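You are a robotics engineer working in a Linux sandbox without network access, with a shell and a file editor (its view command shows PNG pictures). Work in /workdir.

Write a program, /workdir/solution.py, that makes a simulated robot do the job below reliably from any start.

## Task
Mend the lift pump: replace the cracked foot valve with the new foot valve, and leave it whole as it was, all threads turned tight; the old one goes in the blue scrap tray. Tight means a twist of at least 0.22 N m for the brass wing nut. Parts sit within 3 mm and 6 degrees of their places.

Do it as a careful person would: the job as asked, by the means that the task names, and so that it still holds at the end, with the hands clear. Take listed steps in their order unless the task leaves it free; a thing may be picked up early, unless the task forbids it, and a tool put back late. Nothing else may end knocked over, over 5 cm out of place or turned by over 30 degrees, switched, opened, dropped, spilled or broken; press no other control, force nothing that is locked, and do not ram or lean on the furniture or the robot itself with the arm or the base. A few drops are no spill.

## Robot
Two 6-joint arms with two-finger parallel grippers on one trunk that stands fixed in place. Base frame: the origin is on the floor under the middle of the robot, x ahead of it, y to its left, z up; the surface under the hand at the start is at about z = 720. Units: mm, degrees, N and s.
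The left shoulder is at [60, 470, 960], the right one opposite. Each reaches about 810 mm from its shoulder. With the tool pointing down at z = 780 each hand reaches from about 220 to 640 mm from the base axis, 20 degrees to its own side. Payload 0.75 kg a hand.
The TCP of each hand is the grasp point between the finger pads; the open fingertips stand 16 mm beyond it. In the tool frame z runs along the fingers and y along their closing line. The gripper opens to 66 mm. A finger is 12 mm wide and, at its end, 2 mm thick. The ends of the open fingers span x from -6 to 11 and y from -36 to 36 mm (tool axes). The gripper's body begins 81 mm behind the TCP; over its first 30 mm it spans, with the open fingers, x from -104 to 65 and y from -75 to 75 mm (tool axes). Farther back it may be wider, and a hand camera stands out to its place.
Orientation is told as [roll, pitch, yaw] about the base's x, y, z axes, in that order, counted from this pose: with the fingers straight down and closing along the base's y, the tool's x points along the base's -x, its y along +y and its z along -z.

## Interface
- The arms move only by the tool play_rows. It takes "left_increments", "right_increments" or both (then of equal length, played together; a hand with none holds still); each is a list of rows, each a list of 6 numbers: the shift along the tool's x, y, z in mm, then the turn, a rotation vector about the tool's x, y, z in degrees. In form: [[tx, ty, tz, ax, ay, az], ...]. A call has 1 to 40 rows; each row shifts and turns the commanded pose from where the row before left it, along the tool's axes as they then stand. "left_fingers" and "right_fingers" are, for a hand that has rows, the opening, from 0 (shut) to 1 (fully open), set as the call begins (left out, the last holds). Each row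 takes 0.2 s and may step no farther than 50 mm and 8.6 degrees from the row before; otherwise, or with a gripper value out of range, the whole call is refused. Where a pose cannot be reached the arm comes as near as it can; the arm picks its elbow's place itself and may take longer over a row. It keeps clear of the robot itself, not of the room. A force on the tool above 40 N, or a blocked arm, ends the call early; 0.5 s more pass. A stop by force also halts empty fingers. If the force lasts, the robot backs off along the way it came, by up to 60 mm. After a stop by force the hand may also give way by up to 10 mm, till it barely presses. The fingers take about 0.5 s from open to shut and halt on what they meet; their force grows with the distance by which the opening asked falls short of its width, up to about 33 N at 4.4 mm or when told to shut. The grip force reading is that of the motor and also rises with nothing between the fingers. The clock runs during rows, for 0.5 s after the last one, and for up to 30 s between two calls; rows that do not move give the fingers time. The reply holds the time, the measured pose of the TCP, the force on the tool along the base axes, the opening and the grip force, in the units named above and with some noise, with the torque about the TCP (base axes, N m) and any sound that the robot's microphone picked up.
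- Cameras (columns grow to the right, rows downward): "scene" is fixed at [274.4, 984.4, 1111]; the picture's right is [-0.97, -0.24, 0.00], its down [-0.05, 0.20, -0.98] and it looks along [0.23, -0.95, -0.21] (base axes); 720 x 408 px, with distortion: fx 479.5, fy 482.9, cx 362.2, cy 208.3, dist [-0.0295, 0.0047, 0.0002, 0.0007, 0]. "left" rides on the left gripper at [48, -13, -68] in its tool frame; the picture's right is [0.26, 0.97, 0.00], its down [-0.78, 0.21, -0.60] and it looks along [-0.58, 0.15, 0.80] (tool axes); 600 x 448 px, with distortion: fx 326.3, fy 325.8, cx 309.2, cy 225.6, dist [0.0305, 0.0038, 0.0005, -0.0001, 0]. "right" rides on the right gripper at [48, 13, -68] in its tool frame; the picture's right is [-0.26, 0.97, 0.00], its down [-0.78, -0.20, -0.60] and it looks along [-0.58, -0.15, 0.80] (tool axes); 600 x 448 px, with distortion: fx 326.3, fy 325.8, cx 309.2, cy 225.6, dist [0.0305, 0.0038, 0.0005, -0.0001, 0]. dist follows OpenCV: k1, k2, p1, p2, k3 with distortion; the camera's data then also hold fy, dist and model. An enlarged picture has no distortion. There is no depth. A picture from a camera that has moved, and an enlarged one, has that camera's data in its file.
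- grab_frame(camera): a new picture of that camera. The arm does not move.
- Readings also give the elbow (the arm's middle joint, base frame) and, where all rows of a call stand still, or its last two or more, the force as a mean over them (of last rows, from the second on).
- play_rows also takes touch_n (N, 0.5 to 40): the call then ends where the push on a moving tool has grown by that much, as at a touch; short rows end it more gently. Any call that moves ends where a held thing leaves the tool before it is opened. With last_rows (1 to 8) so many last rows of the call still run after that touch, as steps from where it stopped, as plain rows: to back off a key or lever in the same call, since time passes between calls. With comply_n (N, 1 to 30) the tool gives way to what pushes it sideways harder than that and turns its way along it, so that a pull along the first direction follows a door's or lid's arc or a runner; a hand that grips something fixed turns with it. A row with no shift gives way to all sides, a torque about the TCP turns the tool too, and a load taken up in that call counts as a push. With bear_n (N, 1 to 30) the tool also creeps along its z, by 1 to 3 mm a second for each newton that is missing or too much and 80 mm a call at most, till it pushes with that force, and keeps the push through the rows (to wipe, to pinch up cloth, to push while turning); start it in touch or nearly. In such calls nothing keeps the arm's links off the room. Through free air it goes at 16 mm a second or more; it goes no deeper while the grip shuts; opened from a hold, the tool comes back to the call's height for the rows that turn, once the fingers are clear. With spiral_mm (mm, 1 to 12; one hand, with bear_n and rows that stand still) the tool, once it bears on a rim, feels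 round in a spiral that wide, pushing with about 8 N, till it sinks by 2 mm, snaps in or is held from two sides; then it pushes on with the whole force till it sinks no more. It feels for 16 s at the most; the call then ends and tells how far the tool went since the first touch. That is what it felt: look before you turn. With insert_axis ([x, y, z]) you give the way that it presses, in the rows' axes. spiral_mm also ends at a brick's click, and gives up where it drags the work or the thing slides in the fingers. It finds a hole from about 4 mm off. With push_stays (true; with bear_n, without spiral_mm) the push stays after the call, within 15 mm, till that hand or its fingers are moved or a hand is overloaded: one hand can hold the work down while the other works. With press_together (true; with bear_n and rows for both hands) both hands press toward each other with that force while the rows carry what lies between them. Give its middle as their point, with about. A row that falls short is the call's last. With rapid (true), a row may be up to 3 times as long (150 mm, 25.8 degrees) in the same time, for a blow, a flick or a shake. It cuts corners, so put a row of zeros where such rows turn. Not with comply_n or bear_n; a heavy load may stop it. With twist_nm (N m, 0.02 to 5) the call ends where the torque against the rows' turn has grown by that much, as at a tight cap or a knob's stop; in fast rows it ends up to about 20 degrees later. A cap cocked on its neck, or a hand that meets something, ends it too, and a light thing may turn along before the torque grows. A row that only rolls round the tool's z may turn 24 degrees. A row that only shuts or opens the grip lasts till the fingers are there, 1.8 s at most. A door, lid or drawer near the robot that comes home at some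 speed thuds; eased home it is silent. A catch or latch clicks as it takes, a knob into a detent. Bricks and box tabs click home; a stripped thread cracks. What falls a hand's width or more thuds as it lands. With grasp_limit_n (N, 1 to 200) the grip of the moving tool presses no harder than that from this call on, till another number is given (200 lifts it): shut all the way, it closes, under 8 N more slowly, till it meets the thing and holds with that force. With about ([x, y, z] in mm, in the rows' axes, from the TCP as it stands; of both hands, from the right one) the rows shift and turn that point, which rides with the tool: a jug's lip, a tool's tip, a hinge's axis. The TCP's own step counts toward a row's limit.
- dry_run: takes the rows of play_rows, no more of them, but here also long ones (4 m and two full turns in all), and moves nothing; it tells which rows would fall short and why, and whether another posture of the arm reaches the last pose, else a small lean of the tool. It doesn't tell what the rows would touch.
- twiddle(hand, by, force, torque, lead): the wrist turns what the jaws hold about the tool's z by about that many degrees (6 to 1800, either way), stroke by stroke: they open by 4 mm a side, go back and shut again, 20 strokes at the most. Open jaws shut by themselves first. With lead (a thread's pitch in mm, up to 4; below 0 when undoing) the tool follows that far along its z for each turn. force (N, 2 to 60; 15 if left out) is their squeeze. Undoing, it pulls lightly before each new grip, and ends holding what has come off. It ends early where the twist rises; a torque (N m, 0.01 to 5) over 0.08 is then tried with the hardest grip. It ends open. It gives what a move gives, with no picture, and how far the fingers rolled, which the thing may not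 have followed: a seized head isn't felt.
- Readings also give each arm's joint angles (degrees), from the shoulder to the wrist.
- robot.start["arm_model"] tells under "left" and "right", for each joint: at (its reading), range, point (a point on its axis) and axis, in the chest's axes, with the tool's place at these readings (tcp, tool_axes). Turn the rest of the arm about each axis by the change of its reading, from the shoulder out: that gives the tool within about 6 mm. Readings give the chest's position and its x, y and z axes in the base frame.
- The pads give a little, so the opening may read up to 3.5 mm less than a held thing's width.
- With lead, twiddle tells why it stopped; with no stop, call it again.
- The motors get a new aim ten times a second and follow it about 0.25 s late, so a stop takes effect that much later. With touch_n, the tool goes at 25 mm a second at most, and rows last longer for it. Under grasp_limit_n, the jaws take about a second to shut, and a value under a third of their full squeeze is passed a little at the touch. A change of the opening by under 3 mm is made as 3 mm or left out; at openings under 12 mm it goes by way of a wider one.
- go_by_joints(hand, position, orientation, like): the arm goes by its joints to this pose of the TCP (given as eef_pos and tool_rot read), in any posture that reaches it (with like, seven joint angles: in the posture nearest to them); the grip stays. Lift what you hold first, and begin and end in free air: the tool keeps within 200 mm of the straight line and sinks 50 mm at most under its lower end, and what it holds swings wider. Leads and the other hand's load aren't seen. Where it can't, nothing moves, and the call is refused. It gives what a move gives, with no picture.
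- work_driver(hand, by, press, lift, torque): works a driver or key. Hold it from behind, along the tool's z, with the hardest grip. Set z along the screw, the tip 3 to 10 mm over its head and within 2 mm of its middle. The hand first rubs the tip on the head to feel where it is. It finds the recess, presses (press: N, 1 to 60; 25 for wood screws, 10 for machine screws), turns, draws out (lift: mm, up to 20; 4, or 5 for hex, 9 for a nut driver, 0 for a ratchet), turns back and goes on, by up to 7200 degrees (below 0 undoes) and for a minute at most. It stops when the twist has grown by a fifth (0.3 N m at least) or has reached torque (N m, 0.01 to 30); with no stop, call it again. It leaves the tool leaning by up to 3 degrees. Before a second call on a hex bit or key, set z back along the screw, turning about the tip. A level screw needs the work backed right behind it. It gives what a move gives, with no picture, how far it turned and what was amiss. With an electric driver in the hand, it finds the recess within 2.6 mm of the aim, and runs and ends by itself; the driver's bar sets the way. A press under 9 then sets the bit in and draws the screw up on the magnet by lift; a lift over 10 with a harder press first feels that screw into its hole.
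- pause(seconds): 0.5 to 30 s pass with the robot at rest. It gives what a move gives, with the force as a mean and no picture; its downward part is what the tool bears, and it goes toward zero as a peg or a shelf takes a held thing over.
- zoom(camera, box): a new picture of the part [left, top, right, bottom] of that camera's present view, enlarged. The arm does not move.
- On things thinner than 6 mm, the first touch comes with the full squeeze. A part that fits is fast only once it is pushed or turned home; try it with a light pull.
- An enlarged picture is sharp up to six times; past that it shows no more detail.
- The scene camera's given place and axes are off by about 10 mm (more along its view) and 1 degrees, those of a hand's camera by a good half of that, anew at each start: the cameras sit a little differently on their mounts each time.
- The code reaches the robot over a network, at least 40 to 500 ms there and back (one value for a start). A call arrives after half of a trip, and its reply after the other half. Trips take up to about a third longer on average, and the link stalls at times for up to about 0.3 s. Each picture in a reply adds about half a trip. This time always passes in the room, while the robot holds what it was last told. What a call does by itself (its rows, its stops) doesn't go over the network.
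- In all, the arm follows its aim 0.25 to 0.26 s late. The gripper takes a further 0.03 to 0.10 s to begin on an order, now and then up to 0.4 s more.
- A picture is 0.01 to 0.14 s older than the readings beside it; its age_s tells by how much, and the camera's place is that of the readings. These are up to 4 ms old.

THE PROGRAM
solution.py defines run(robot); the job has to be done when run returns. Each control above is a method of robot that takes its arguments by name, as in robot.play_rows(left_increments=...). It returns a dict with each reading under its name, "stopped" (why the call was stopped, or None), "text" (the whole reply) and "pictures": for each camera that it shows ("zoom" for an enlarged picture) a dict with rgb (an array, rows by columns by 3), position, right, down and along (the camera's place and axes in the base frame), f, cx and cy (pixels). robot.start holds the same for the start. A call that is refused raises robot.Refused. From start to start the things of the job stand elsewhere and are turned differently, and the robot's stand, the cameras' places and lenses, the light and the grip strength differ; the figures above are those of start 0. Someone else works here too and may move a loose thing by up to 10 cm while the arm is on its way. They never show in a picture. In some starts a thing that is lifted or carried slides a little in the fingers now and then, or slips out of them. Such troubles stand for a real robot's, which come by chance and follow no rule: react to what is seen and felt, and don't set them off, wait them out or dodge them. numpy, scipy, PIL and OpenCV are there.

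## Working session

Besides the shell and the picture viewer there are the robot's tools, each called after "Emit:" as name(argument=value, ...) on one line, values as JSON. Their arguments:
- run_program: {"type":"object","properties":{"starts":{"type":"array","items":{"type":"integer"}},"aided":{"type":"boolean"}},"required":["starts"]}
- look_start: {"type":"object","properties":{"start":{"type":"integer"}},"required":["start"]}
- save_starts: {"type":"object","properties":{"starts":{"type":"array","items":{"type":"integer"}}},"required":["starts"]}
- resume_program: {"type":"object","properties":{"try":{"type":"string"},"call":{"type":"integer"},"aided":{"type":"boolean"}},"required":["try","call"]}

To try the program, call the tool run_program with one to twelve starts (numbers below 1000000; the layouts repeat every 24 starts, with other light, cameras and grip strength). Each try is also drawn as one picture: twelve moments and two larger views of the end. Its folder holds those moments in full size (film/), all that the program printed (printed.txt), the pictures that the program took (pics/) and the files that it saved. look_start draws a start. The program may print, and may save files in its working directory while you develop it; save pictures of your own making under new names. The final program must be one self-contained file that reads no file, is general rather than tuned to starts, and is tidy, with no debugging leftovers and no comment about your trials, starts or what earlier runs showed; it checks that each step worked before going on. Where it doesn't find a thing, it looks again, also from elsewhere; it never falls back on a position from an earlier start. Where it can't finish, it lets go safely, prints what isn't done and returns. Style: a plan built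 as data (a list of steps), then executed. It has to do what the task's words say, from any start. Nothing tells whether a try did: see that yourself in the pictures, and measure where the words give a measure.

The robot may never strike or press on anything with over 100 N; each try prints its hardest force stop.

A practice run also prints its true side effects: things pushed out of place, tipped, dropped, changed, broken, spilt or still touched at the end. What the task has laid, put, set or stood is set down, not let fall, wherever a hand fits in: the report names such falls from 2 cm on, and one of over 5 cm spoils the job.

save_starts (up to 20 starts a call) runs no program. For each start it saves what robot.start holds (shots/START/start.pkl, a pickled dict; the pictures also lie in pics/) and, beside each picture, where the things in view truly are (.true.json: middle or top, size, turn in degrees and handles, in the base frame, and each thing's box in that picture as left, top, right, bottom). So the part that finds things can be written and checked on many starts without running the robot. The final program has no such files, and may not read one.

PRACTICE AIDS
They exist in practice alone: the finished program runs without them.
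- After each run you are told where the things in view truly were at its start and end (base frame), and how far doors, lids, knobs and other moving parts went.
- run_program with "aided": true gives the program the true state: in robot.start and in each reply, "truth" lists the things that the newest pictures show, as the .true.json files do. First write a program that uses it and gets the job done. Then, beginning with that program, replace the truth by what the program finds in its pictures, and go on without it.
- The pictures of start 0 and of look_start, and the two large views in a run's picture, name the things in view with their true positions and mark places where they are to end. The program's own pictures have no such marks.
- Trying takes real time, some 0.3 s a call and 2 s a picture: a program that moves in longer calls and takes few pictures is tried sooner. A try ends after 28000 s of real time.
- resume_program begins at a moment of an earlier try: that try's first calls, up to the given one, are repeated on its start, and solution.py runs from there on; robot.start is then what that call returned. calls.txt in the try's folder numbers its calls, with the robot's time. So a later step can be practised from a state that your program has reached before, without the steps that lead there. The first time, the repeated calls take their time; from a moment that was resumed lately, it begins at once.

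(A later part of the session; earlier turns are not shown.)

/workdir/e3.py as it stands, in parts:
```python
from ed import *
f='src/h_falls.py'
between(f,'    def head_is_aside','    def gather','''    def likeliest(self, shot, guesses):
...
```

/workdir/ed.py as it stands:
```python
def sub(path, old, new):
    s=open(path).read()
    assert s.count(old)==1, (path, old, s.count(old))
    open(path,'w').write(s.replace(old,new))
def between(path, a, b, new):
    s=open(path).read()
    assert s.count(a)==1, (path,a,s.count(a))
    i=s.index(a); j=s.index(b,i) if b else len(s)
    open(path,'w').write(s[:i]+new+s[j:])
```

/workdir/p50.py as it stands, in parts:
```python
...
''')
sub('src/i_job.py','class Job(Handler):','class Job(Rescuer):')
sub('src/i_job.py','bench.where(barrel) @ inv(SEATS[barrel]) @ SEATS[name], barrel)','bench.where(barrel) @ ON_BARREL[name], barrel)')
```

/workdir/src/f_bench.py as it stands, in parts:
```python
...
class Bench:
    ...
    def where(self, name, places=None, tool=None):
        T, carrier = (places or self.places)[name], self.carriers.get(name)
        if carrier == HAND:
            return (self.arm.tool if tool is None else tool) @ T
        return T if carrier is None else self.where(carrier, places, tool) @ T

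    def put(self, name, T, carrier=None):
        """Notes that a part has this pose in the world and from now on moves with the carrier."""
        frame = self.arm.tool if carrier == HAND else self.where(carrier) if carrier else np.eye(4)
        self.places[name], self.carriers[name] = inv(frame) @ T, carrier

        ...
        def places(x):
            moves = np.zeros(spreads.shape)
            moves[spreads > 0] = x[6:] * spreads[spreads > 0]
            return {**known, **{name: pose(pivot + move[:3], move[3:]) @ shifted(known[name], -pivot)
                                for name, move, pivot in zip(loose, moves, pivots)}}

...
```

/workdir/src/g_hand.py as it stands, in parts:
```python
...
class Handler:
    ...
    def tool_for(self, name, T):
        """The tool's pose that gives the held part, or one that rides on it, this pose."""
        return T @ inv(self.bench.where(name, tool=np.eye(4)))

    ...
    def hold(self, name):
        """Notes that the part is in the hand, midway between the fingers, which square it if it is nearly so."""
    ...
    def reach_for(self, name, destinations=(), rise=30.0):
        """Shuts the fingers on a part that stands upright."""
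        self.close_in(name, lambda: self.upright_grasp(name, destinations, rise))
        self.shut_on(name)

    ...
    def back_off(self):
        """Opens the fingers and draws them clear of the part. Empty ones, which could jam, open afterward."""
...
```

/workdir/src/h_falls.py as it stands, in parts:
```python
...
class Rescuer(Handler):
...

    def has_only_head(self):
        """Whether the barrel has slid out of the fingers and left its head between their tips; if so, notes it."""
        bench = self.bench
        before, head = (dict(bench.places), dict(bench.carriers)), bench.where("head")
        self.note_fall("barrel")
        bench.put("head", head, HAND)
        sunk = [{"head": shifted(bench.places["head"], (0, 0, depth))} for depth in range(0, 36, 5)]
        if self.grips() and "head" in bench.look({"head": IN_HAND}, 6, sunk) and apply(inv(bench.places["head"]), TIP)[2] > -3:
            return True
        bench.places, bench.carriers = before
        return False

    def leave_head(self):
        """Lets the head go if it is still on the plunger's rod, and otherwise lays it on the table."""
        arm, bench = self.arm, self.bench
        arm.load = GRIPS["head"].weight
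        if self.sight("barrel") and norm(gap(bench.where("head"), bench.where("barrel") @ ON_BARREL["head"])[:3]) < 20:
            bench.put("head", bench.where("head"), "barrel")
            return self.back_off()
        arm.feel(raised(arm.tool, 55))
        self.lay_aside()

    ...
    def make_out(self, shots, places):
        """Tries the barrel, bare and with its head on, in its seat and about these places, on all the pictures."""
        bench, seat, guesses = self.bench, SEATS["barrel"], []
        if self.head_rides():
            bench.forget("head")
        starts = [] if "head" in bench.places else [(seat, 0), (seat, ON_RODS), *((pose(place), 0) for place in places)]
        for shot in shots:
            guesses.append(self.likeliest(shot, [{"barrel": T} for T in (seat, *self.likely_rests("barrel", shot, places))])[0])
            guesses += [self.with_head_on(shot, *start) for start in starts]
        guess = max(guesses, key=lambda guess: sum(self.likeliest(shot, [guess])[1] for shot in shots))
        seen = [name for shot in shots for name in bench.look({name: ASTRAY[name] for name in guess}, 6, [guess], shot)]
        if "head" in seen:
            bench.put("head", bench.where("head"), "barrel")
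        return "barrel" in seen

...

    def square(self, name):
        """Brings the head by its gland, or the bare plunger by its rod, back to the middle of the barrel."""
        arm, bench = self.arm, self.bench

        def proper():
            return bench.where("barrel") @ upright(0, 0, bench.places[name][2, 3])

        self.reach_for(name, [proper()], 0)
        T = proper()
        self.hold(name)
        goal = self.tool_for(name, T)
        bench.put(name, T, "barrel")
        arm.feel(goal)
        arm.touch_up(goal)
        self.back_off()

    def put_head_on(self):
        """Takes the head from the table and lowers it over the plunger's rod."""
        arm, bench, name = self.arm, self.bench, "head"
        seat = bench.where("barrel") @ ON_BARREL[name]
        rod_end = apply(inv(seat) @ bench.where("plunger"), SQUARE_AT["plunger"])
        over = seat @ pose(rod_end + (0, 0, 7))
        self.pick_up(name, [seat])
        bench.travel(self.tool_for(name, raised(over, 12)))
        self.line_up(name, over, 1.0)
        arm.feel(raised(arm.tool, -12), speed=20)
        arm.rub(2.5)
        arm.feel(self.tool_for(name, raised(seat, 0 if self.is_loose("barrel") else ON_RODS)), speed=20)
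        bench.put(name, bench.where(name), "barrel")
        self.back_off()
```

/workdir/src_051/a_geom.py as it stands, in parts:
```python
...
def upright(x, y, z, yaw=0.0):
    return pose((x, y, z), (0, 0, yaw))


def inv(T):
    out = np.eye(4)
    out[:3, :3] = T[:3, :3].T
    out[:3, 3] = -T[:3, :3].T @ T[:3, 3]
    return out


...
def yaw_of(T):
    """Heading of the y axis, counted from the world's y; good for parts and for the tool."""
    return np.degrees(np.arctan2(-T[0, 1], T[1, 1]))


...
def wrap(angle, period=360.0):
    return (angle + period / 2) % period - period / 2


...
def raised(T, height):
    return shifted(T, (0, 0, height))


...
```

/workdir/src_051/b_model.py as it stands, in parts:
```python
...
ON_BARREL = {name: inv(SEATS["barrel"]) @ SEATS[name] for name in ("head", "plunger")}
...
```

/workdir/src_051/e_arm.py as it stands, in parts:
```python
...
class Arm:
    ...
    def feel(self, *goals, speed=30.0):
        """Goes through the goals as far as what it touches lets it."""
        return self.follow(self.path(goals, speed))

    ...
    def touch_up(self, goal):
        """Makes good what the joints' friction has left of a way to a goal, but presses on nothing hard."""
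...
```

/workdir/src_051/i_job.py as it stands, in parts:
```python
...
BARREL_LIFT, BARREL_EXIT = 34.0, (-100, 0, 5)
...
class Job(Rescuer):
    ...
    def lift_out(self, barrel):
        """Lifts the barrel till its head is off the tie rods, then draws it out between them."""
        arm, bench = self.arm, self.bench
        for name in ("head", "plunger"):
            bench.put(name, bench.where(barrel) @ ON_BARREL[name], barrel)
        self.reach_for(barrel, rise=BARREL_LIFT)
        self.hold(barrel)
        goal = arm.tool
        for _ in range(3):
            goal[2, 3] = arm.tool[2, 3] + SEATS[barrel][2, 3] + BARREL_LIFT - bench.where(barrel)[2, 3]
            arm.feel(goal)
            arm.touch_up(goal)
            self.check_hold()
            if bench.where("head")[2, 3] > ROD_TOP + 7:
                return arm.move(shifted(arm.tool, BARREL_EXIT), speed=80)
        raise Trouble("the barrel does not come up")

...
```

```bash
cd /workdir && cat src/e_arm.py; cat dev.py hooks.py
```

```text
# ---------------------------------------------------------------- the arm

class Trouble(Exception):
    """Something did not work."""


class Slip(Trouble):
    """A part has left the fingers."""


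class Cramped(Trouble):
    """The hand has no room for its usual grasp."""


class Chain:
    """The arm's six joints as the robot describes them; the last counts to the left, seen from over the tool."""
    USED = [0, 1, 3, 4, 5, 6]

    def __init__(self, start, hand):
        model, chest = start["arm_model"][hand], np.array(start["chest position"], float)
        self.tool = pose(model["tcp"] + chest, Rot.from_matrix(np.array(model["tool_axes"]).T).as_rotvec(degrees=True))
        self.points, self.axes = np.array(model["point"])[self.USED] + chest, np.array(model["axis"])[self.USED]
        self.signs = np.r_[np.ones(5), -np.sign(self.axes[5] @ self.tool[:3, 2])]
        self.zero, self.ranges = np.array(model["at"])[self.USED] * self.signs, np.array(model["range"])[self.USED]
        self.points[5], self.axes[5] = self.tool[:3, 3], -self.tool[:3, 2]
        self.axes /= norm(self.axes)[:, None]

    def forward(self, q):
        """The tool's pose and how it moves with each joint, per degree."""
        T, points, axes = np.eye(4), [], []
        turns = Rot.from_rotvec(self.axes * (q - self.zero)[:, None], degrees=True).as_matrix()
        for point, axis, R in zip(self.points, self.axes, turns):
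            points.append(apply(T, point))
            axes.append(T[:3, :3] @ axis)
            joint = np.eye(4)
            joint[:3, :3], joint[:3, 3] = R, point - R @ point
            T = T @ joint
        T = T @ self.tool
        return T, np.vstack([np.radians(np.cross(axes, T[:3, 3] - points)).T, np.transpose(axes)])

    def spare(self, q):
        """How many degrees the joints keep from their ends, and the wrist from being straight."""
        return min((q - self.ranges[:, 0]).min(), (self.ranges[:, 1] - q).min(), q[4] * np.cos(np.radians(q[3])) - 8)

    def inverse(self, goal, q):
        for _ in range(20):
            T, J = self.forward(q)
            step = np.linalg.solve(J.T @ J + 1e-4 * np.eye(6), J.T @ gap(T, goal))
            q = q + step / max(1.0, np.abs(step).max() / 20)
            if np.abs(step).max() < 1e-2:
                break
        return q


class Calibration:
    """A Kalman filter for where the hand and its camera truly are, given the joint readings."""
    STAND, ZEROS, SAG, MOUNT, LOCAL = slice(0, 6), slice(6, 11), slice(11, 14), slice(14, 20), slice(20, 26)
    LOCAL_SPREAD = np.array([0.6, 0.6, 0.6, 0.2, 0.2, 0.2])

    def __init__(self, chain, origin, mount, mount_cov):
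        self.chain, self.stand0, self.mount0 = chain, inv(origin), mount
        self.x = np.zeros(26)
        self.cov = np.diag(np.r_[25, 25, 4, 0.3, 0.3, 6, 1, 1.5, 2.5, 2.5, 2.5, 0.4, 0.4, 0.4,
                                 np.zeros(6), self.LOCAL_SPREAD] ** 2)
        self.cov[self.MOUNT, self.MOUNT] = mount_cov
        self.last_q = None

    def stand(self, x=None):
        """The robot's base frame in the world."""
        return nudge((self.x if x is None else x)[self.STAND]) @ self.stand0

    def mount(self, x=None):
        """The camera on the hand."""
        return self.mount0 @ nudge((self.x if x is None else x)[self.MOUNT])

    def tool(self, q, x=None):
        x = self.x if x is None else x
        lever = self.chain.forward(q)[1][2, [1, 2, 4]] / 8
        bent = q + np.r_[0, x[self.ZEROS]]
        bent[[1, 2, 4]] += x[self.SAG] * lever
        return self.stand(x) @ self.chain.forward(bent)[0] @ nudge(x[self.LOCAL])

    def camera(self, q, x=None):
        return self.tool(q, x) @ self.mount(x)

    def joints(self, goal, q):
        """The readings near q, but with the elbow bent, at which the tool will truly be at the goal."""
        q = np.r_[q[:2], max(q[2], 25), q[3:]]
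        for _ in range(3):
            q = self.chain.inverse(self.chain.forward(q)[0] @ inv(self.tool(q)) @ goal, q)
        return q

    def expect(self, q):
        """The camera's pose at these readings, and a root of its covariance."""
        kept = 0.0 if self.last_q is None else np.exp(-0.05 - np.abs(q - self.last_q).max() / 25)
        fade = np.r_[np.ones(20), np.full(6, kept)]
        self.x, self.cov, self.last_q = self.x * fade, self.cov * np.outer(fade, fade), q
        self.cov[self.LOCAL, self.LOCAL] += np.diag(self.LOCAL_SPREAD ** 2) * (1 - kept ** 2)
        camera = self.camera(q)
        self.slopes = np.array([six(inv(camera) @ self.camera(q, self.x + d)) for d in np.eye(26) * 1e-3]).T * 1e3
        self.root = np.linalg.cholesky(self.slopes @ self.cov @ self.slopes.T)
        return camera, self.root

    def learn(self, x, cov):
        """Takes in what a picture said of the pose last expected, in units of that root."""
        gain = self.cov @ np.linalg.solve(self.root, self.slopes).T
        self.x = self.x + gain @ x
        self.cov = self.cov - gain @ (np.eye(6) - cov) @ gain.T


class Arm:
    """Moves one arm to true poses.

    Each joint is a spring that sticks within a band. Its aim is the wanted reading, plus its droop, plus the
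    band in the way it goes, plus the stretch that makes the tool push up or down with the wanted force.
    """
    BAND = np.array([0.33, 0.72, 0.5, 0.12, 0.2, 0.3])
    DROOP = np.array([0.0, -0.75, 0.4, 0.0, -0.45, 0.0])
    STIFFNESS = np.array([43.0, 265.0, 227.0, 20.0, 37.0, 22.0])  # N m a radian
    WRIST, REACH, ROLL = np.array([0.0, 0.0, -200.0]), 592.0, 171.0

    def __init__(self, robot, hand):
        self.robot, self.hand = robot, hand
        self.chain = Chain(robot.start, hand)
        self.heard = []
        self.read(robot.start)
        self.aim, self.droop, self.way, self.load = self.q.copy(), self.DROOP.copy(), np.zeros(6), 0.0
        self.given_mount = inv(self.chain.forward(self.q)[0]) @ View(robot.start["pictures"][hand]).given
        self.calibration = Calibration(self.chain, upright(0, 0, TABLE_Z), self.given_mount, np.eye(6))

    def read(self, reply):
        self.reply = reply
        self.heard += re.findall(r"heard: (.*)", reply["text"])
        T = np.eye(4)
        T[:3, :3] = Rot.from_euler("xyz", self.reading("tool_rot"), degrees=True).as_matrix()
        T = shifted(T @ DOWN, self.reading("eef_pos"))
        q = self.reading("joint angles")[Chain.USED] * self.chain.signs
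        there, J = self.chain.forward(q)
        weight = np.array([0.5, 0.5, 0.5, 0.7, 0.7, 0.7])
        self.q = q + np.linalg.lstsq(np.vstack([J * weight[:, None], np.eye(6)]),
                                     np.r_[gap(there, T) * weight, np.zeros(6)], rcond=None)[0]

    def reading(self, name):
        return np.array(self.reply[f"{self.hand}_{name}"], float)

    @property
    def opening(self):
        return float(self.reading("grip_width"))

    @property
    def tool(self):
        return self.calibration.tool(self.q)

    @property
    def shoulder(self):
        return apply(self.calibration.stand(), self.chain.points[1])

    def picture(self):
        """A new view of the hand's camera, and the joint readings that go with it."""
        view = View(self.robot.grab_frame(camera=self.hand)["pictures"][self.hand])
        return view, self.chain.inverse(view.given @ inv(self.given_mount), self.q)

    def stretch(self, goal):
        return norm(apply(goal, self.WRIST) - self.shoulder)

    def azimuth(self, point):
        to = np.asarray(point)[:2] - self.shoulder[:2]
        return np.degrees(np.arctan2(to[1], to[0]))

    def roll_at(self, goal):
        """About what the last joint reads at a pose."""
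        bias = self.calibration.x[Calibration.ZEROS][-1]
        return wrap(yaw_of(goal) - self.azimuth(apply(goal, self.WRIST)) - bias)

    def can_take(self, goal):
        """Whether the joints keep well clear of their ends at a pose."""
        return self.chain.spare(self.calibration.joints(goal, np.r_[self.q[:3], 0, 80, self.roll_at(goal)])) > 10

    def within_reach(self, goal):
        """The pose, leant outward about the fingertips by as much as the arm needs to reach it."""
        pivot = upright(*apply(goal, TIP), self.azimuth(goal[:3, 3]))
        for _ in range(30):
            excess = self.stretch(goal) - self.REACH
            if excess < 0.02:
                return goal
            goal = pivot @ pose(turn=(0, -min(excess / 3.8, 3), 0)) @ inv(pivot) @ goal
            if lean_of(goal) > 60:
                break
        raise Trouble("a place is out of reach")

    def play(self, aims, opening=None, **options):
        """Plays rows through these joint aims. Gives why it stopped, if it did."""
        if opening is not None:
            options[f"{self.hand}_fingers"] = float(np.clip(opening / FULL_OPENING, 0, 1))
        last, steps = self.aim, []
        for aim in aims:
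            whole = six(inv(self.chain.forward(last)[0]) @ self.chain.forward(aim)[0])
            only_roll = np.abs(aim - last)[:5].max() < 1e-9
            rows = abs(aim - last)[5] / 23 if only_roll else max(norm(whole[:3]) / 45, norm(whole[3:]) / 8)
            steps += list(np.linspace(last, aim, max(1, int(np.ceil(rows))) + 1)[1:])
            last = aim
        poses = [self.chain.forward(q)[0] for q in [self.aim] + steps]
        rows = [np.round(six(inv(a) @ b), 5).tolist() for a, b in zip(poses, poses[1:])]
        for first in range(0, len(rows), 40):
            self.read(self.robot.play_rows(**{f"{self.hand}_increments": rows[first:first + 40]}, **options))
            self.aim = steps[min(first + 40, len(steps)) - 1]
            if self.reply["stopped"]:
                self.aim, self.way = self.q.copy(), np.zeros(6)
                self.droop = np.clip(self.droop, self.DROOP - 0.5, self.DROOP + 0.5)
                if "left the tool" in self.reply["stopped"]:
                    raise Slip("a part slipped out of the fingers")
                return self.reply["stopped"]
            if "out of reach" in self.reply["text"]:
                self.aim, self.way = self.q + self.offset(self.q), np.zeros(6)
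                return "out of reach"
        return None

    def line(self, start, goal, speed):
        """Poses a row apart on the straight way between two.

        The lean keeps its way in the room or turns with the hand, whichever changes it less. Between opposite leans
        the tool comes upright.
        """
        shift, swings = goal[:3, 3] - start[:3, 3], (swing_of(start), swing_of(goal))
        level = [pose(turn=-swing) @ T for swing, T in zip(swings, (start, goal))]
        spin = wrap(yaw_of(level[1]) - yaw_of(level[0]))
        spin += 360 * np.round((self.roll_at(level[1]) - self.roll_at(level[0]) - spin) / 360)
        along, change = min(((turn, apply(upright(0, 0, 0, -turn), swings[1]) - swings[0]) for turn in (0, spin)),
                            key=lambda way: norm(way[1]))
        dip = ramp(norm(change) - abs(lean_of(goal) - lean_of(start)), 20, 40)
        n = int(np.ceil(max(norm(shift) / (speed * 0.2), abs(spin) / 7.5, norm(change) * (1 + dip) / 3, 1e-3) * 1.3))
        t = np.arange(1, n + 1) / n
        for s in t - 0.3 * np.sin(2 * np.pi * t) / (2 * np.pi):
            swing = apply(upright(0, 0, 0, along * s), swings[0] + change * s) * (1 - dip * np.sin(np.pi * s))
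            between = pose(turn=swing) @ upright(0, 0, 0, spin * s) @ level[0]
            between[:3, 3] = start[:3, 3] + shift * s
            yield self.within_reach(between)

    def path(self, goals, speed):
        """Joint readings along straight lines through the goals."""
        path = [self.q]
        for start, goal in zip([self.tool, *goals], goals):
            for between in self.line(start, goal, speed):
                path.append(self.calibration.joints(between, path[-1]))
        if min(map(self.chain.spare, path[1:])) < min(self.chain.spare(self.q), 0) - 1:
            raise Trouble("the joints cannot go that way")
        return path[1:]

    def offset(self, q, lift=0.0):
        """What to add to the readings q to hold them against the droop, the load and this further force."""
        return self.droop + (self.load + lift) * self.chain.forward(q)[1][2] * 3.283 / self.STIFFNESS

    def follow(self, path, opening=None, learn=0.0, **options):
        """Plays a path of readings. In free air it may learn how far the joints hang back, where that moves the tool."""
        aims, anchor, run = [], self.q.copy(), np.zeros(6)
        for before, q, after in zip([self.q] + path, path, path[1:] + path[-1:]):
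            going = np.abs(after - anchor) > 0.1
            way = np.where(going, np.sign(after - anchor), self.way)
            anchor, run = np.where(going, q, anchor), np.where(way == self.way, run, 0) + np.abs(q - before)
            self.way = way
            aims.append(q + self.offset(q) + way * self.BAND)
        stopped = self.play(aims + aims[-1:], opening, **options)
        if not stopped:
            _, effects, ways = np.linalg.svd(self.chain.forward(self.q)[1])
            telling = ways[effects > 0.4]
            self.droop += learn * (run > 0.5) * (telling.T @ telling @ (path[-1] - self.q))
        return stopped

    def move(self, *goals, speed=150.0, opening=None):
        """Goes through the goals in free air."""
        stopped = self.follow(self.path(goals, speed), opening, learn=0.5)
        if stopped:
            raise Trouble(f"the arm was stopped: {stopped}")
        if norm(self.tool[:3, 3] - self.within_reach(goals[-1])[:3, 3]) > 15:
            raise Trouble("the arm did not get to where it was sent")

    def feel(self, *goals, speed=30.0):
        """Goes through the goals as far as what it touches lets it."""
        return self.follow(self.path(goals, speed))

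    def settle(self, goal, within=0.7, tries=3):
        """Comes down on a goal in free air, all joints running, till the readings agree with it."""
        for _ in range(tries):
            off = gap(self.tool, goal)
            if norm(off[:2]) < within and abs(off[2]) < 2 and norm(off[3:]) < 0.8:
                return
            q = self.calibration.joints(goal, self.q)
            back = self.calibration.joints(self.within_reach(raised(goal, 15)), q) - q
            back = np.where(back < -0.05, -1, 1) * np.maximum(np.abs(back), 0.8)
            start = [self.q + (q + back - self.q) * s for s in (0.5, 1)]
            stopped = self.follow(start + [q + back * s for s in (1, 0.85, 0.6, 0.35, 0.15, 0.04, 0)], learn=0.85)
            if stopped:
                raise Trouble(f"the arm was stopped: {stopped}")

    def touch_up(self, goal):
        """Makes good what the joints' friction has left of a way to a goal, but presses on nothing hard."""
        for _ in range(8):
            off = apply(goal, TIP) - apply(self.tool, TIP)
            if norm(off[:2]) < 1.6 and abs(off[2]) < 1.8:
                return
            J = self.calibration.stand()[:3, :3] @ self.chain.forward(self.q)[1][:3]
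            strain, most = J @ (self.aim - self.q - self.offset(self.q)), 1.5 * np.abs(J) @ self.BAND + 2
            slack = (strain * off < 0) & (np.abs(off) > 1.5)
            step = np.clip(strain * ~slack + off, -most, most) - strain
            if norm(step) < 0.7 or self.play([self.aim + np.linalg.pinv(J) @ step] * 2):
                return

    def rub(self, radius):
        """Goes round in a widening spiral and comes back to the middle."""
        tool, turns = self.tool, np.arange(1, 25) / 8
        reach = radius * np.minimum(0.25 + turns / 2.5, (3 - turns) * 2).clip(0, 1)
        goals = [shifted(tool, (r * np.cos(a), r * np.sin(a), 0)) for r, a in zip(reach, 2 * np.pi * turns)]
        self.follow([self.calibration.joints(goal, self.q) for goal in goals])

    def bear(self, lift, rows=3, over=None):
        """Pulls up (or, below zero, pushes down) with this force from where the tool stands, or plumb over a pose."""
        start = self.tool if over is None else raised(over, self.tool[2, 3] - over[2, 3])
        q = self.calibration.joints(self.within_reach(start), self.q)
        push = self.chain.forward(q)[1][2]
        self.way = np.where(np.abs(push) > 1.5, np.sign(lift * push), 0.0)
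        aim = q + self.offset(q, lift) + self.way * self.BAND
        return self.play([*np.linspace(self.aim, aim, rows + 1)[1:], aim])

    def relax(self):
        self.bear(0.0, 1)

    def roll(self, angle, step=23.0, **options):
        """Turns the last joint alone; above zero is to the left, seen from above."""
        n, self.way[5] = int(np.ceil(abs(angle) / step)), np.sign(angle)
        return self.play([self.aim + np.eye(6)[5] * angle * k / n for k in range(1, n + 1)], **options)

    def grip(self, opening, **options):
        self.play([self.aim] * 3, opening, **options)
        return self.opening
# development helpers: logging proxy, overlays
import pickle, os, sys, time
OUT=open('log.txt','w') if os.getcwd()!='/workdir' else sys.stdout
def log(*a):
    print(*[np.round(x,2) if isinstance(x,(np.ndarray,float,np.floating)) else x for x in a],file=OUT,flush=True)
np.set_printoptions(suppress=True,linewidth=200,precision=2)
class Proxy:
    def __init__(s,robot): s.pump=None; s.r=robot; s.start=robot.start; s.Refused=robot.Refused; s.n=0; s.truth={}; s.calls=[]; s.see(robot.start)
    def see(s,r):
        for t in r.get('truth') or []:
            if 'centre' in t: s.truth.setdefault(t['name'],[]).append(t)
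    def __getattr__(s,name):
        def f(**k):
            r=getattr(s.r,name)(**k); s.n+=1; s.truth={} if r.get('truth') else s.truth; s.see(r)

            extra=[l for l in r['text'].split('\n') if not l.startswith(('left_','right_','chest','clock','left joints','right joints','taken'))]
            if extra and name!='zoom': log(f'   [{s.n}] {name}:',' | '.join(extra))
            return r
        return f
def draw(fit,s=1):
    l=fit.outline; im=cv2.resize(l.view.rgb[...,::-1],None,fx=s,fy=s,interpolation=cv2.INTER_CUBIC)
    for u,ok in zip(l.view.project(l.placed(fit.bodies)),fit.hits):
        cv2.circle(im,tuple(np.round(((u+.5)*s-.5)*16).astype(int)),12,(255,255,0) if ok else (255,0,255),-1,cv2.LINE_AA,4)
    return im
def wire(view,bodies,s=2,im=None):
    if im is None: im=cv2.resize(view.rgb[...,::-1],None,fx=s,fy=s,interpolation=cv2.INTER_CUBIC)
    for hulls,T in bodies:
        o=inv(T)[:3,3]
        for h in hulls:
            a,b=h.points[h.outline(o).T]
            if not len(a) or h.paint==DARK: continue
            P=np.vstack([p+(q-p)*np.linspace(0,1,2+int(np.linalg.norm(q-p)*1.0))[:,None] for p,q in zip(a,b)])
            C=apply(T,P);d=np.linalg.norm(C,axis=1);k=cast(bodies,C/d[:,None])[0]>d-0.7
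            for u in view.project(C[k&(C[:,2]>10)]):
                if abs(u).max()<3000: cv2.circle(im,tuple(np.round(((u+.5)*s-.5)*16).astype(int)),8,(255,255,0),-1,cv2.LINE_AA,4)
    return im
def szoom(robot,P,half,name,cam=None):
    c=cam or robot.start['pictures']['scene'];d=np.array(P)-c['position'];z=d@c['along'];u=c['cx']+c['f']*(d@c['right'])/z;v=c['cy']+c['f']*(d@c['down'])/z;h=half*c['f']/z
    r=robot.zoom(camera='scene',box=[int(max(0,u-h*1.76)),int(max(0,v-h)),int(min(720,u+h*1.76)),int(min(408,v+h))])
    cv2.imwrite(f'z{robot.n:04d}_{name}.png',r['pictures']['zoom']['rgb'][...,::-1]);return r

# ---- dev hooks
import traceback
PUMP=[None]
def truth_now(job,only=None,near=None):
    r=job.arm.robot
    for n,ts in r.truth.items():
        for t in ts:
            if r.pump is None and n=='pump head': r.pump=upright(*t['centre'][:2],720,t['yaw']+90)
    if r.pump is None: return
    for n,ts in r.truth.items():
        if any(w in n for w in only or ('pump','valve','wing','tray')):
            for t in ts:
                p=apply(inv(r.pump),t['centre'])
                if near is None or len(ts)==1 or norm(p[:2]-near[:2,3])<60: log('        truth',n,p[:2],'z',np.array(t['foot_top_z'])-720,'yaw',wrap(t['yaw']+90-yaw_of(r.pump)),'tilt',t['tilt'])
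_play=Arm.play
def play(a,aims,opening=None,**o):
    s=_play(a,aims,opening,**o);T=a.tool;who='<'.join(f.name for f in traceback.extract_stack()[-5:-1][::-1] if f.name not in('follow','play','run','attempt','<module>'))
    log(f'[{a.robot.n}] t={a.reply["clock"]:.0f}',who,'tips',apply(T,(0,0,16)),'yaw',round(yaw_of(T)),'q6',round(a.q[5]),'lean',round(lean_of(T),1),'lag',a.aim-a.q,'F',np.round(a.reading('ft_force')).astype(int),'Tz',a.reading('wrist_torque')[2],'w',a.opening,*([s] if s else []))
    return s
Arm.play=play
_fit=Bench.fit
def fit_(b,*a,**k):
    f=_fit(b,*a,**k);b._fits.append(f);return f
_look=Bench.look
def look(b,loose,error=4.0,guesses=({},),shot=None,eye=None):
    shot=shot or b.arm.picture();cal=b.arm.calibration;x0=cal.camera(shot[1]);b._fits=[]
    who=traceback.extract_stack()[-2].name;b.arm.robot.looks=getattr(b.arm.robot,'__dict__').get('looks',0)+1
    if RECORD and (not any(s is ON_ROD for s in loose.values()) or b.arm.robot.looks%4==0):
        v=shot[0];names={id(globals()[k]):k for k in ('SEATED','SHIFTED','ON_ROD','SLIDING','ON_TABLE','RIDING','HANGING','IN_HAND') if k in globals()}
        pickle.dump(dict(bench=_plain(b),arm=_plain(b.arm),png=cv2.imencode('.png',v.rgb)[1],focal=v.focal,centre=v.centre,q=shot[1],loose={k:names.get(id(s),s) for k,s in loose.items()},error=error,guesses=guesses,eye=eye,who=who,truth=b.arm.robot.truth,pump=b.arm.robot.pump),open(f'look{b.arm.robot.n:04d}_{b.arm.robot.looks}.pkl','wb'))
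    t=time.process_time()
    seen=_look(b,loose,error,guesses,shot,eye);fits=b._fits;b._fits=[]
    first=max([f for f in fits if f.names[0]==fits[0].names[0]],key=lambda f:f.merit(f.own[f.names[0]])+3*(f is fits[0]));n=b.arm.robot.n;who='<'.join(f.name for f in traceback.extract_stack()[-6:-1][::-1] if f.name[0]!='<')
    log(f'[{n}] LOOK',who,seen,'cam',six(inv(x0)@cal.camera(shot[1])),{m:first.count(i) for i,m in enumerate(first.names)},f'{time.process_time()-t:.1f}s')
    for m in list(loose)[:2 if b.riders(HAND) else 1]:
        if m in seen: log('       ',m,np.r_[b.where(m)[:3,3],yaw_of(b.where(m))],'tilt',round(tilt_of(b.where(m))),b.where(m)[:2,2]*57.3,*(['hold',b.places[m][:3,3],b.places[m][:2,2]*57.3] if b.carriers.get(m)==HAND else []))
    if loose: truth_now(b,[kind_of(m) for m in [list(loose)[0],*b.riders(list(loose)[0])]],b.where(list(loose)[0]) if list(loose)[0] in b.places else None)
    tag=f'{n:04d}_{(list(loose) or ["base"])[0].replace(" ","")}'
    cv2.imwrite(f'f{tag}.jpg',draw(first),[1,88])
    return seen
Bench.fit,Bench.look=fit_,look
def _plain(o):
    if isinstance(o,Proxy): return ('@robot',)
    if isinstance(o,Grip): return ('@grip',*o)
    if type(o).__name__ in ('Bench','Arm','Chain','Calibration','Job'): return ('@obj',type(o).__name__,{k:_plain(v) for k,v in o.__dict__.items() if not(k=='arm' and type(o).__name__=='Bench')})
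    if isinstance(o,dict): return {k:_plain(v) for k,v in o.items() if k!='pictures'}
    return o
def _live(o,robot):
    if isinstance(o,tuple) and len(o) and isinstance(o[0],str) and o[0]=='@robot': return robot
    if isinstance(o,tuple) and len(o) and isinstance(o[0],str) and o[0]=='@grip': return Grip(*o[1:])
    if isinstance(o,tuple) and len(o) and isinstance(o[0],str) and o[0]=='@obj':
        x=object.__new__(globals()[o[1]]);x.__dict__.update({k:_live(v,robot) for k,v in o[2].items()});return x
    if isinstance(o,dict): return {k:_live(v,robot) for k,v in o.items()}
    return o
def ckpt(job,name):
    r=job.arm.robot
    pickle.dump((_plain(job),r.n,r.start['pictures']['scene'],r.pump),open(f'ck_{name}.pkl','wb'));log('CKPT',name,'call',r.n)
def restore(robot,path):
    d,n,scene,pump=pickle.load(open(path,'rb'));robot=Proxy(robot);robot.n=n;robot.pump=pump
    robot.start=dict(robot.start);robot.start['pictures']={**(robot.start.get('pictures') or {}),'scene':scene}
    job=_live(d,robot);job.bench.arm=job.arm
    if not hasattr(job.bench,'scattered'): job.bench.scattered=job.__dict__.get('scattered',False)
    return job
def peek(job,P,half,name):
    return szoom(job.arm.robot,apply(inv(job.arm.calibration.stand()),P),half,name)
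def peek_hand(job,half,name,up=80):
    r=job.arm.robot;v=View(r.start['pictures']['scene']);T=job.arm.tool
    if not hasattr(job,'_fix'):
        f=find_pump(v,raised(v.given,-720),[10,10,12,1,1,1],(500,0),550,range(0,360,45));job._fix=inv(f.pump)@f.camera@inv(v.given)
    P=apply(inv(job._fix),T[:3,3]+[0,0,up]);z=View(szoom(r,P,half,name)['pictures']['zoom']);C=inv(job._fix@z.given)
    pickle.dump(dict(rgb=z.rgb,focal=z.focal,centre=z.centre,C=C,tool=T,opening=job.arm.opening),open(f'hand{r.n:04d}.pkl','wb'))
def dev_run(robot,path=None,first=0,last=99,tries=6,plan=None):
    t0=time.time()
    job=restore(robot,path) if path else Job(start_looking(Proxy(robot)))
    for i,(words,step,*things) in list(enumerate(plan or PLAN))[first:last+1]:
        ckpt(job,i);log('=====',i,words,f'real {time.time()-t0:.0f}')
        for k in range(tries):
            try:
                if k: job.recover(trouble,k%2==0)
                step(job,*things);break
            except Exception as e:
                trouble=e;log('TROUBLE',i,repr(e));log(traceback.format_exc());print('trouble',i,e);ckpt(job,f'fail{i}_{k}')
                try: peek(job,job.arm.tool[:3,3]*[1,1,0]+[0,0,110],170,'trouble')
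                except Exception: pass
                if not isinstance(e,Trouble): return job
        else: print('failed',i,words);return job
    ckpt(job,i+1);log(f'real {time.time()-t0:.0f}');print('done');return job
START=int(os.getcwd().split('start')[-1]) if 'start' in os.getcwd() else 0
RECORD=True
```

```bash
cd /workdir && python - <<'E'
from ed import *
sub('src/h_falls.py','''            bench.put("head", bench.where("head"), "barrel")
            return self.back_off()''','''            self.note_head_on()
            return self.back_off()''')
sub('src/h_falls.py','''        if "head" in seen:
            bench.put("head", bench.where("head"), "barrel")
''','''        if "head" in seen:
            self.note_head_on()
''')
sub('src/h_falls.py','''        bench.put(name, bench.where(name), "barrel")
        self.back_off()''','''        self.note_head_on()
        self.back_off()''')
sub('src/h_falls.py','''    def has_only_head(self):''','''    def note_head_on(self):
        """Notes that the head, which is the same either way round, rides on the barrel."""
        head = self.bench.where("head")
        turn = yaw_of(inv(self.bench.where("barrel")) @ head)
        self.bench.put("head", head @ upright(0, 0, 0, wrap(turn, 180) - turn), "barrel")

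    def has_only_head(self):''')
between('src/h_falls.py','    def square(self, name):','    def put_head_on(self):','''    def square(self, name):
        """Brings the head by its gland, or the bare plunger by its rod, to the middle of the barrel, then turns it."""
        arm, bench = self.arm, self.bench
        height, turn = bench.places[name][2, 3], yaw_of(bench.places[name])
        self.reach_for(name, [raised(bench.where("barrel"), height)], 0)
        proper = raised(bench.where("barrel"), height)
        self.hold(name)
        goals = [self.tool_for(name, proper @ upright(0, 0, lift, yaw)) for lift, yaw in ((0, turn), (2, 0))]
        bench.put(name, proper, "barrel")
        for goal in goals:
            arm.feel(goal, speed=10)
            arm.touch_up(goal)
        self.back_off()

''')
sub('src/i_job.py','''        for name in ("head", "plunger"):
            bench.put(name, bench.where(barrel) @ ON_BARREL[name], barrel)
        self.reach_for(barrel, rise=BARREL_LIFT)
        self.hold(barrel)
''','''        for name in ON_BARREL:
            bench.put(name, bench.where(name), barrel)
        self.reach_for(barrel, rise=BARREL_LIFT)
        self.hold(barrel)
        bench.places.update(ON_BARREL)
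''')
E
cat ed.py; grep -n "def wrap" -A4 src/a_geom.py; grep -n "def square" -A18 src/h_falls.py; cat ln.sh sm.sh st.sh; grep -n "TROUBLE\|=====" runs/051_start105/log.txt
```

```text
def sub(path, old, new):
    s=open(path).read()
    assert s.count(old)==1, (path, old, s.count(old))
    open(path,'w').write(s.replace(old,new))
def between(path, a, b, new):
    s=open(path).read()
    assert s.count(a)==1, (path,a,s.count(a))
    i=s.index(a); j=s.index(b,i) if b else len(s)
    open(path,'w').write(s[:i]+new+s[j:])
71:def wrap(angle, period=360.0):
72-    return (angle + period / 2) % period - period / 2
73-
74-
75-def shifted(T, shift):
154:    def square(self, name):
155-        """Brings the head by its gland, or the bare plunger by its rod, to the middle of the barrel, then turns it."""
156-        arm, bench = self.arm, self.bench
157-        height, turn = bench.places[name][2, 3], yaw_of(bench.places[name])
158-        self.reach_for(name, [raised(bench.where("barrel"), height)], 0)
159-        proper = raised(bench.where("barrel"), height)
160-        self.hold(name)
161-        goals = [self.tool_for(name, proper @ upright(0, 0, lift, yaw)) for lift, yaw in ((0, turn), (2, 0))]
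162-        bench.put(name, proper, "barrel")
163-        for goal in goals:
164-            arm.feel(goal, speed=10)
165-            arm.touch_up(goal)
166-        self.back_off()
167-
168-    def put_head_on(self):
169-        """Takes the head from the table and lowers it over the plunger's rod."""
170-        arm, bench, name = self.arm, self.bench, "head"
171-        seat = bench.where("barrel") @ ON_BARREL[name]
172-        rod_end = apply(inv(seat) @ bench.where("plunger"), SQUARE_AT["plunger"])
#!/bin/bash
# usage: ln.sh rundir a,b : compact log by line numbers
sed -n $2p runs/$1/log.txt | grep -v "^  File\|^    [a-z~_]\|^Traceback\|^$\|CKPT\|^<run\|^ *[~^]*$" | sed -E "s/ +/ /g; s/\[ /[/g; s/ \]/]/g; s/cam \[[^]]*\]//; s/'//g; s/<dev_run//; s/sight<locate<is_still_there<//" | ( [ -n "$LAG" ] && cat || sed -E 's/lag \[[^]]*\]//' ) | grep -v "the hardest at [0-9]* N$" | cut -c1-${W:-160}
#!/bin/bash
# summary of a run
for d in $(ls -d runs/$1_* | sort -V); do echo "== $d $(grep ===== $d/log.txt | tail -1) $(grep -c . $d/calls.txt) calls"; grep "TROUBLE\|heard\|left the tool;\|went since" $d/log.txt | grep -v "heard: pop$\|heard: snap$\|^\[" | cut -c1-150; done
#!/bin/bash
# usage: st.sh rundir step [first-trouble-only] : log of one step
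n=$(grep -n "===== $2 " runs/$1/log.txt | head -1| cut -d: -f1); m=$(grep -n "${3:-===== $(($2+1)) }" runs/$1/log.txt | head -1| cut -d: -f1)
./ln.sh $1 $n,${m:-99999}
2:===== 0 measure the pump real 1
22:===== 1 find the new valve real 22
28:===== 2 find the tray real 25
35:===== 3 pull the knob off real 32
66:===== 4 push the plunger down real 78
91:===== 5 unscrew the left wing nut real 139
233:TROUBLE 5 Slip('a part slipped out of the fingers')
304:TROUBLE 5 Trouble('the left nut is nowhere to be seen')
383:TROUBLE 5 Trouble('the left nut is nowhere to be seen')
461:TROUBLE 5 Trouble('the left nut is nowhere to be seen')
```

```bash
cd /workdir && W=190 ./ln.sh 051_start105 215,304; ls runs/051_start105 | tail -80 | tr '\n' ' '
```

```text
[152] t=244 touch_up<rolls_back<grip_nut<unscrew tips [-0.14 52.35 166.08] yaw 156 q6 170 lean 2.5  F [-3 2 0] Tz 0.01 w 49.0
[153] t=245 touch_up<rolls_back<grip_nut<unscrew tips [0.95 51.79 166.17] yaw 156 q6 170 lean 2.2  F [-4 1 1] Tz -0.02 w 49.0
[154] t=246 touch_up<rolls_back<grip_nut<unscrew tips [1.3 51.68 164.87] yaw 156 q6 170 lean 2.2  F [-2 1 1] Tz -0.01 w 49.0
[155] t=248 roll<rolls_back<grip_nut<unscrew tips [0.63 51.96 163.7] yaw -23 q6 -8 lean 2.7  F [-4 1 0] Tz 0.07 w 49.0
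[156] LOOK sight<rolls_back<grip_nut<unscrew<take_off [left nut, head, barrel, base]  {left nut: (100, 69), head: (57, 53), barrel: (32, 29), base: (154, 139)} 1.4s
 left nut [-0.04 52.21 158.97 -120.54] tilt 0 [-0.01 0.12]
 truth brass wing nut [0. 52.] z [159. 184.] yaw -121.0 tilt 0
[157] t=250 roll<rolls_back<grip_nut<unscrew tips [0.26 51.41 163.72] yaw -30 q6 -16 lean 2.8  F [-5 2 0] Tz 0.07 w 49.0
[158] t=252 grip<shut_on<grip_nut<unscrew tips [0.41 51.26 163.72] yaw -31 q6 -17 lean 2.8  F [-6 1 0] Tz 0.11 w 18.2
[159] t=254 roll<turn<unscrew<take_off tips [-1.77 52.81 163.81] yaw 156 q6 170 lean 3.0  F [-4 1 2] Tz -0.14 w 17.9
[160] t=255 bear<relax<comes_off<unscrew tips [-2.06 52.69 163.92] yaw 156 q6 170 lean 3.1  F [-3 1 -1] Tz 0.02 w 17.9
[161] t=257 bear<comes_off<unscrew<take_off tips [1.76 51.96 171.31] yaw 156 q6 170 lean 2.3  F [1 0 -5] Tz 0.03 w 17.9
[162] t=258 bear<comes_off<unscrew<take_off tips [5.42 50.74 179.21] yaw 156 q6 170 lean 1.7  F [0 -2 -5] Tz 0.08 w 17.9
[163] t=260 feel<comes_off<unscrew tips [-0.91 52.71 195.86] yaw 156 q6 170 lean 3.0  F [-1 0 -5] Tz -0.08 w 17.9
[164] LOOK check_hold<unscrew<take_off<run [left nut, base]  {left nut: (80, 59), base: (95, 83)} 0.1s
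 left nut [0.43 51.27 192.28 64.42] tilt 2 [1.16 1.54] hold [0.95 0.37 19.98] [-1.82 0.09]
 truth brass wing nut [1. 52.] z [191. 217.] yaw 64.0 tilt 1
 [165] play_rows: heard: thud, thud | stopped in row 8 (left hand): the held thing left the tool; the commanded pose is now the measured one
TROUBLE 5 Slip(a part slipped out of the fingers)
[167] t=264 bear<relax<back_off<free_hand tips [-37.97 -92.72 211.68] yaw 128 q6 164 lean 2.5  F [0 0 -2] Tz 0.0 w 0.0
[168] t=266 move<back_off<free_hand tips [-37.21 -92.23 248.66] yaw 127 q6 163 lean 1.8  F [-1 0 -6] Tz 0.08 w 0.0
[169] t=267 grip<back_off<free_hand<recover tips [-36.88 -92.53 249.67] yaw 127 q6 163 lean 1.7  F [2 0 -5] Tz 0.05 w 48.8
[170] LOOK spot<sight<locate<recover [base]  {left nut: (6, 4), base: (170, 163)} 4.0s
 truth brass wing nut [0. -52.] z [152. 177.] yaw 0.0 tilt 0
[171] t=274 move<travel<watch tips [-8.78 -141.8 169.88] yaw 120 q6 159 lean 0.1  F [2 -1 3] Tz 0.01 w 65.8
[172] LOOK spot<find<locate<recover [base]  {left nut: (17, 5), base: (203, 198)} 4.3s
 truth brass wing nut [0. -52.] z [152. 177.] yaw 0.0 tilt 0
[173] t=282 move<travel<watch tips [76.39 -93.4 169.6] yaw 60 q6 89 lean 0.2  F [-9 5 0] Tz 0.07 w 65.8
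[174] LOOK spot<find<locate<recover [base]  {left nut: (30, 11), base: (288, 243)} 4.4s
 truth brass wing nut [0. -52.] z [152. 177.] yaw 0.0 tilt 0
[174] LOOK spot<find<locate<recover [base]  {left nut: (36, 7), base: (285, 246)} 4.2s
 truth brass wing nut [0. -52.] z [152. 177.] yaw 0.0 tilt 0
[175] t=293 move<travel<watch tips [96.96 -53.97 169.44] yaw 60 q6 85 lean 0.3  F [-13 5 -1] Tz 0.09 w 65.8
[176] LOOK spot<find<locate<recover [base]  {left nut: (34, 14), base: (199, 173)} 4.2s
 truth brass wing nut [0. -52.] z [152. 177.] yaw 0.0 tilt 0
[177] t=301 move<travel<watch tips [-82.79 -230.69 169.62] yaw 29 q6 83 lean 0.7  F [-6 8 -2] Tz 0.06 w 65.8
[178] LOOK spot<find<locate<recover [base]  {left nut: (13, 5), base: (157, 146)} 2.7s
 truth brass wing nut [0. -52.] z [152. 177.] yaw 0.0 tilt 0
[179] t=307 move<travel<watch tips [-230.25 -257.9 170.71] yaw 0 q6 71 lean 0.9  F [3 -9 -1] Tz 0.05 w 65.8
[181] t=311 move<travel<watch tips [-217.38 12.46 171.84] yaw 30 q6 69 lean 0.8  F [4 -6 1] Tz 0.03 w 65.8
[182] LOOK spot<find<locate<recover [base]  {left nut: (16, 7), base: (163, 140)} 3.5s
 truth brass wing nut [0. -52.] z [152. 177.] yaw 0.0 tilt 0
[183] t=317 move<travel<watch tips [-146.33 -34.36 166.35] yaw 30 q6 68 lean 0.4  F [-3 0 2] Tz 0.03 w 65.8
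[185] t=321 move<travel<watch tips [-347.65 -118.61 167.08] yaw 1 q6 84 lean 1.0  F [1 -1 3] Tz -0.04 w 65.8
[186] LOOK spot<find<locate<recover [base]  {left nut: (14, 9), base: (239, 200)} 2.3s
 truth brass wing nut [0. -52.] z [152. 177.] yaw 0.0 tilt 0
[187] t=329 move<travel<watch tips [-7.67 120.33 170.66] yaw 60 q6 65 lean 0.9  F [1 -1 4] Tz -0.11 w 65.8
[189] t=332 move<travel<watch tips [-170.08 125.74 172.17] yaw 60 q6 66 lean 0.9  F [5 1 0] Tz -0.01 w 65.8
[190] LOOK spot<find<locate<recover [base]  {left nut: (44, 11), base: (82, 72)} 2.5s
 truth brass wing nut [0. -52.] z [152. 177.] yaw 0.0 tilt 0
[191] t=338 move<travel<watch tips [-125.44 5.46 166.74] yaw 29 q6 60 lean 1.1  F [-2 2 2] Tz 0.08 w 65.8
[192] LOOK spot<find<locate<recover [base]  {left nut: (25, 11), base: (312, 292)} 4.8s
 truth brass wing nut [0. -52.] z [152. 177.] yaw 0.0 tilt 0
[193] t=347 move<travel<watch tips [-38.1 -150.23 258.59] yaw 90 q6 132 lean 0.4  F [-8 8 -4] Tz -0.09 w 65.8
[195] t=350 move<travel<watch tips [22.48 -226.45 258.73] yaw 90 q6 134 lean 3.4  F [-3 4 -1] Tz -0.06 w 65.8
[196] LOOK spot<find<locate<recover [base]  {left nut: (19, 5), base: (167, 158)} 2.5s
 truth brass wing nut [0. -52.] z [152. 177.] yaw 0.0 tilt 0
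[197] t=356 move<travel<watch tips [-110.31 -314.62 257.51] yaw 90 q6 151 lean 1.0  F [-9 16 -5] Tz -0.07 w 65.8
[199] t=359 move<travel<watch tips [-169.75 -77.82 263.61] yaw 90 q6 138 lean 0.9  F [4 -6 2] Tz 0.07 w 65.8
[201] t=362 move<travel<watch tips [-229.3 -173.37 256.49] yaw 90 q6 155 lean 0.8  F [1 1 2] Tz -0.1 w 65.8
[203] t=366 move<travel<watch tips [19.51 50.47 260.62] yaw 90 q6 104 lean 0.9  F [-10 1 -3] Tz 0.04 w 65.8
[205] t=369 move<travel<watch tips [-109.05 109.12 263.15] yaw 90 q6 98 lean 1.2  F [6 -2 2] Tz 0.09 w 65.8
TROUBLE 5 Trouble(the left nut is nowhere to be seen)
f0286_leftnut.jpg film film.png log.txt look0005_1.pkl look0007_2.pkl look0009_3.pkl look0011_4.pkl look0013_5.pkl look0017_6.pkl look0019_7.pkl look0021_8.pkl look0027_9.pkl look0029_10.pkl look0035_11.pkl look0037_12.pkl look0040_13.pkl look0052_14.pkl look0058_16.pkl look0085_20.pkl look0123_24.pkl look0164_28.pkl look0170_29.pkl look0172_30.pkl look0174_31.pkl look0174_32.pkl look0176_33.pkl look0178_34.pkl look0182_35.pkl look0186_36.pkl look0190_37.pkl look0192_38.pkl look0196_39.pkl look0211_40.pkl look0215_41.pkl look0215_42.pkl look0217_43.pkl look0217_44.pkl look0221_45.pkl look0225_46.pkl look0225_47.pkl look0227_48.pkl look0233_49.pkl look0233_50.pkl look0239_51.pkl look0239_52.pkl look0239_53.pkl look0241_54.pkl look0241_55.pkl look0243_56.pkl look0245_57.pkl look0245_58.pkl look0247_59.pkl look0247_60.pkl look0252_61.pkl look0254_62.pkl look0256_63.pkl look0256_64.pkl look0258_65.pkl look0258_66.pkl look0260_67.pkl look0260_68.pkl look0262_69.pkl look0266_70.pkl look0270_71.pkl look0272_72.pkl look0276_73.pkl look0276_74.pkl look0278_75.pkl look0278_76.pkl look0284_77.pkl look0284_78.pkl look0286_79.pkl pics printed.txt solution.py z0166_trouble.png z0207_trouble.png z0248_trouble.png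 z0289_trouble.png 
```

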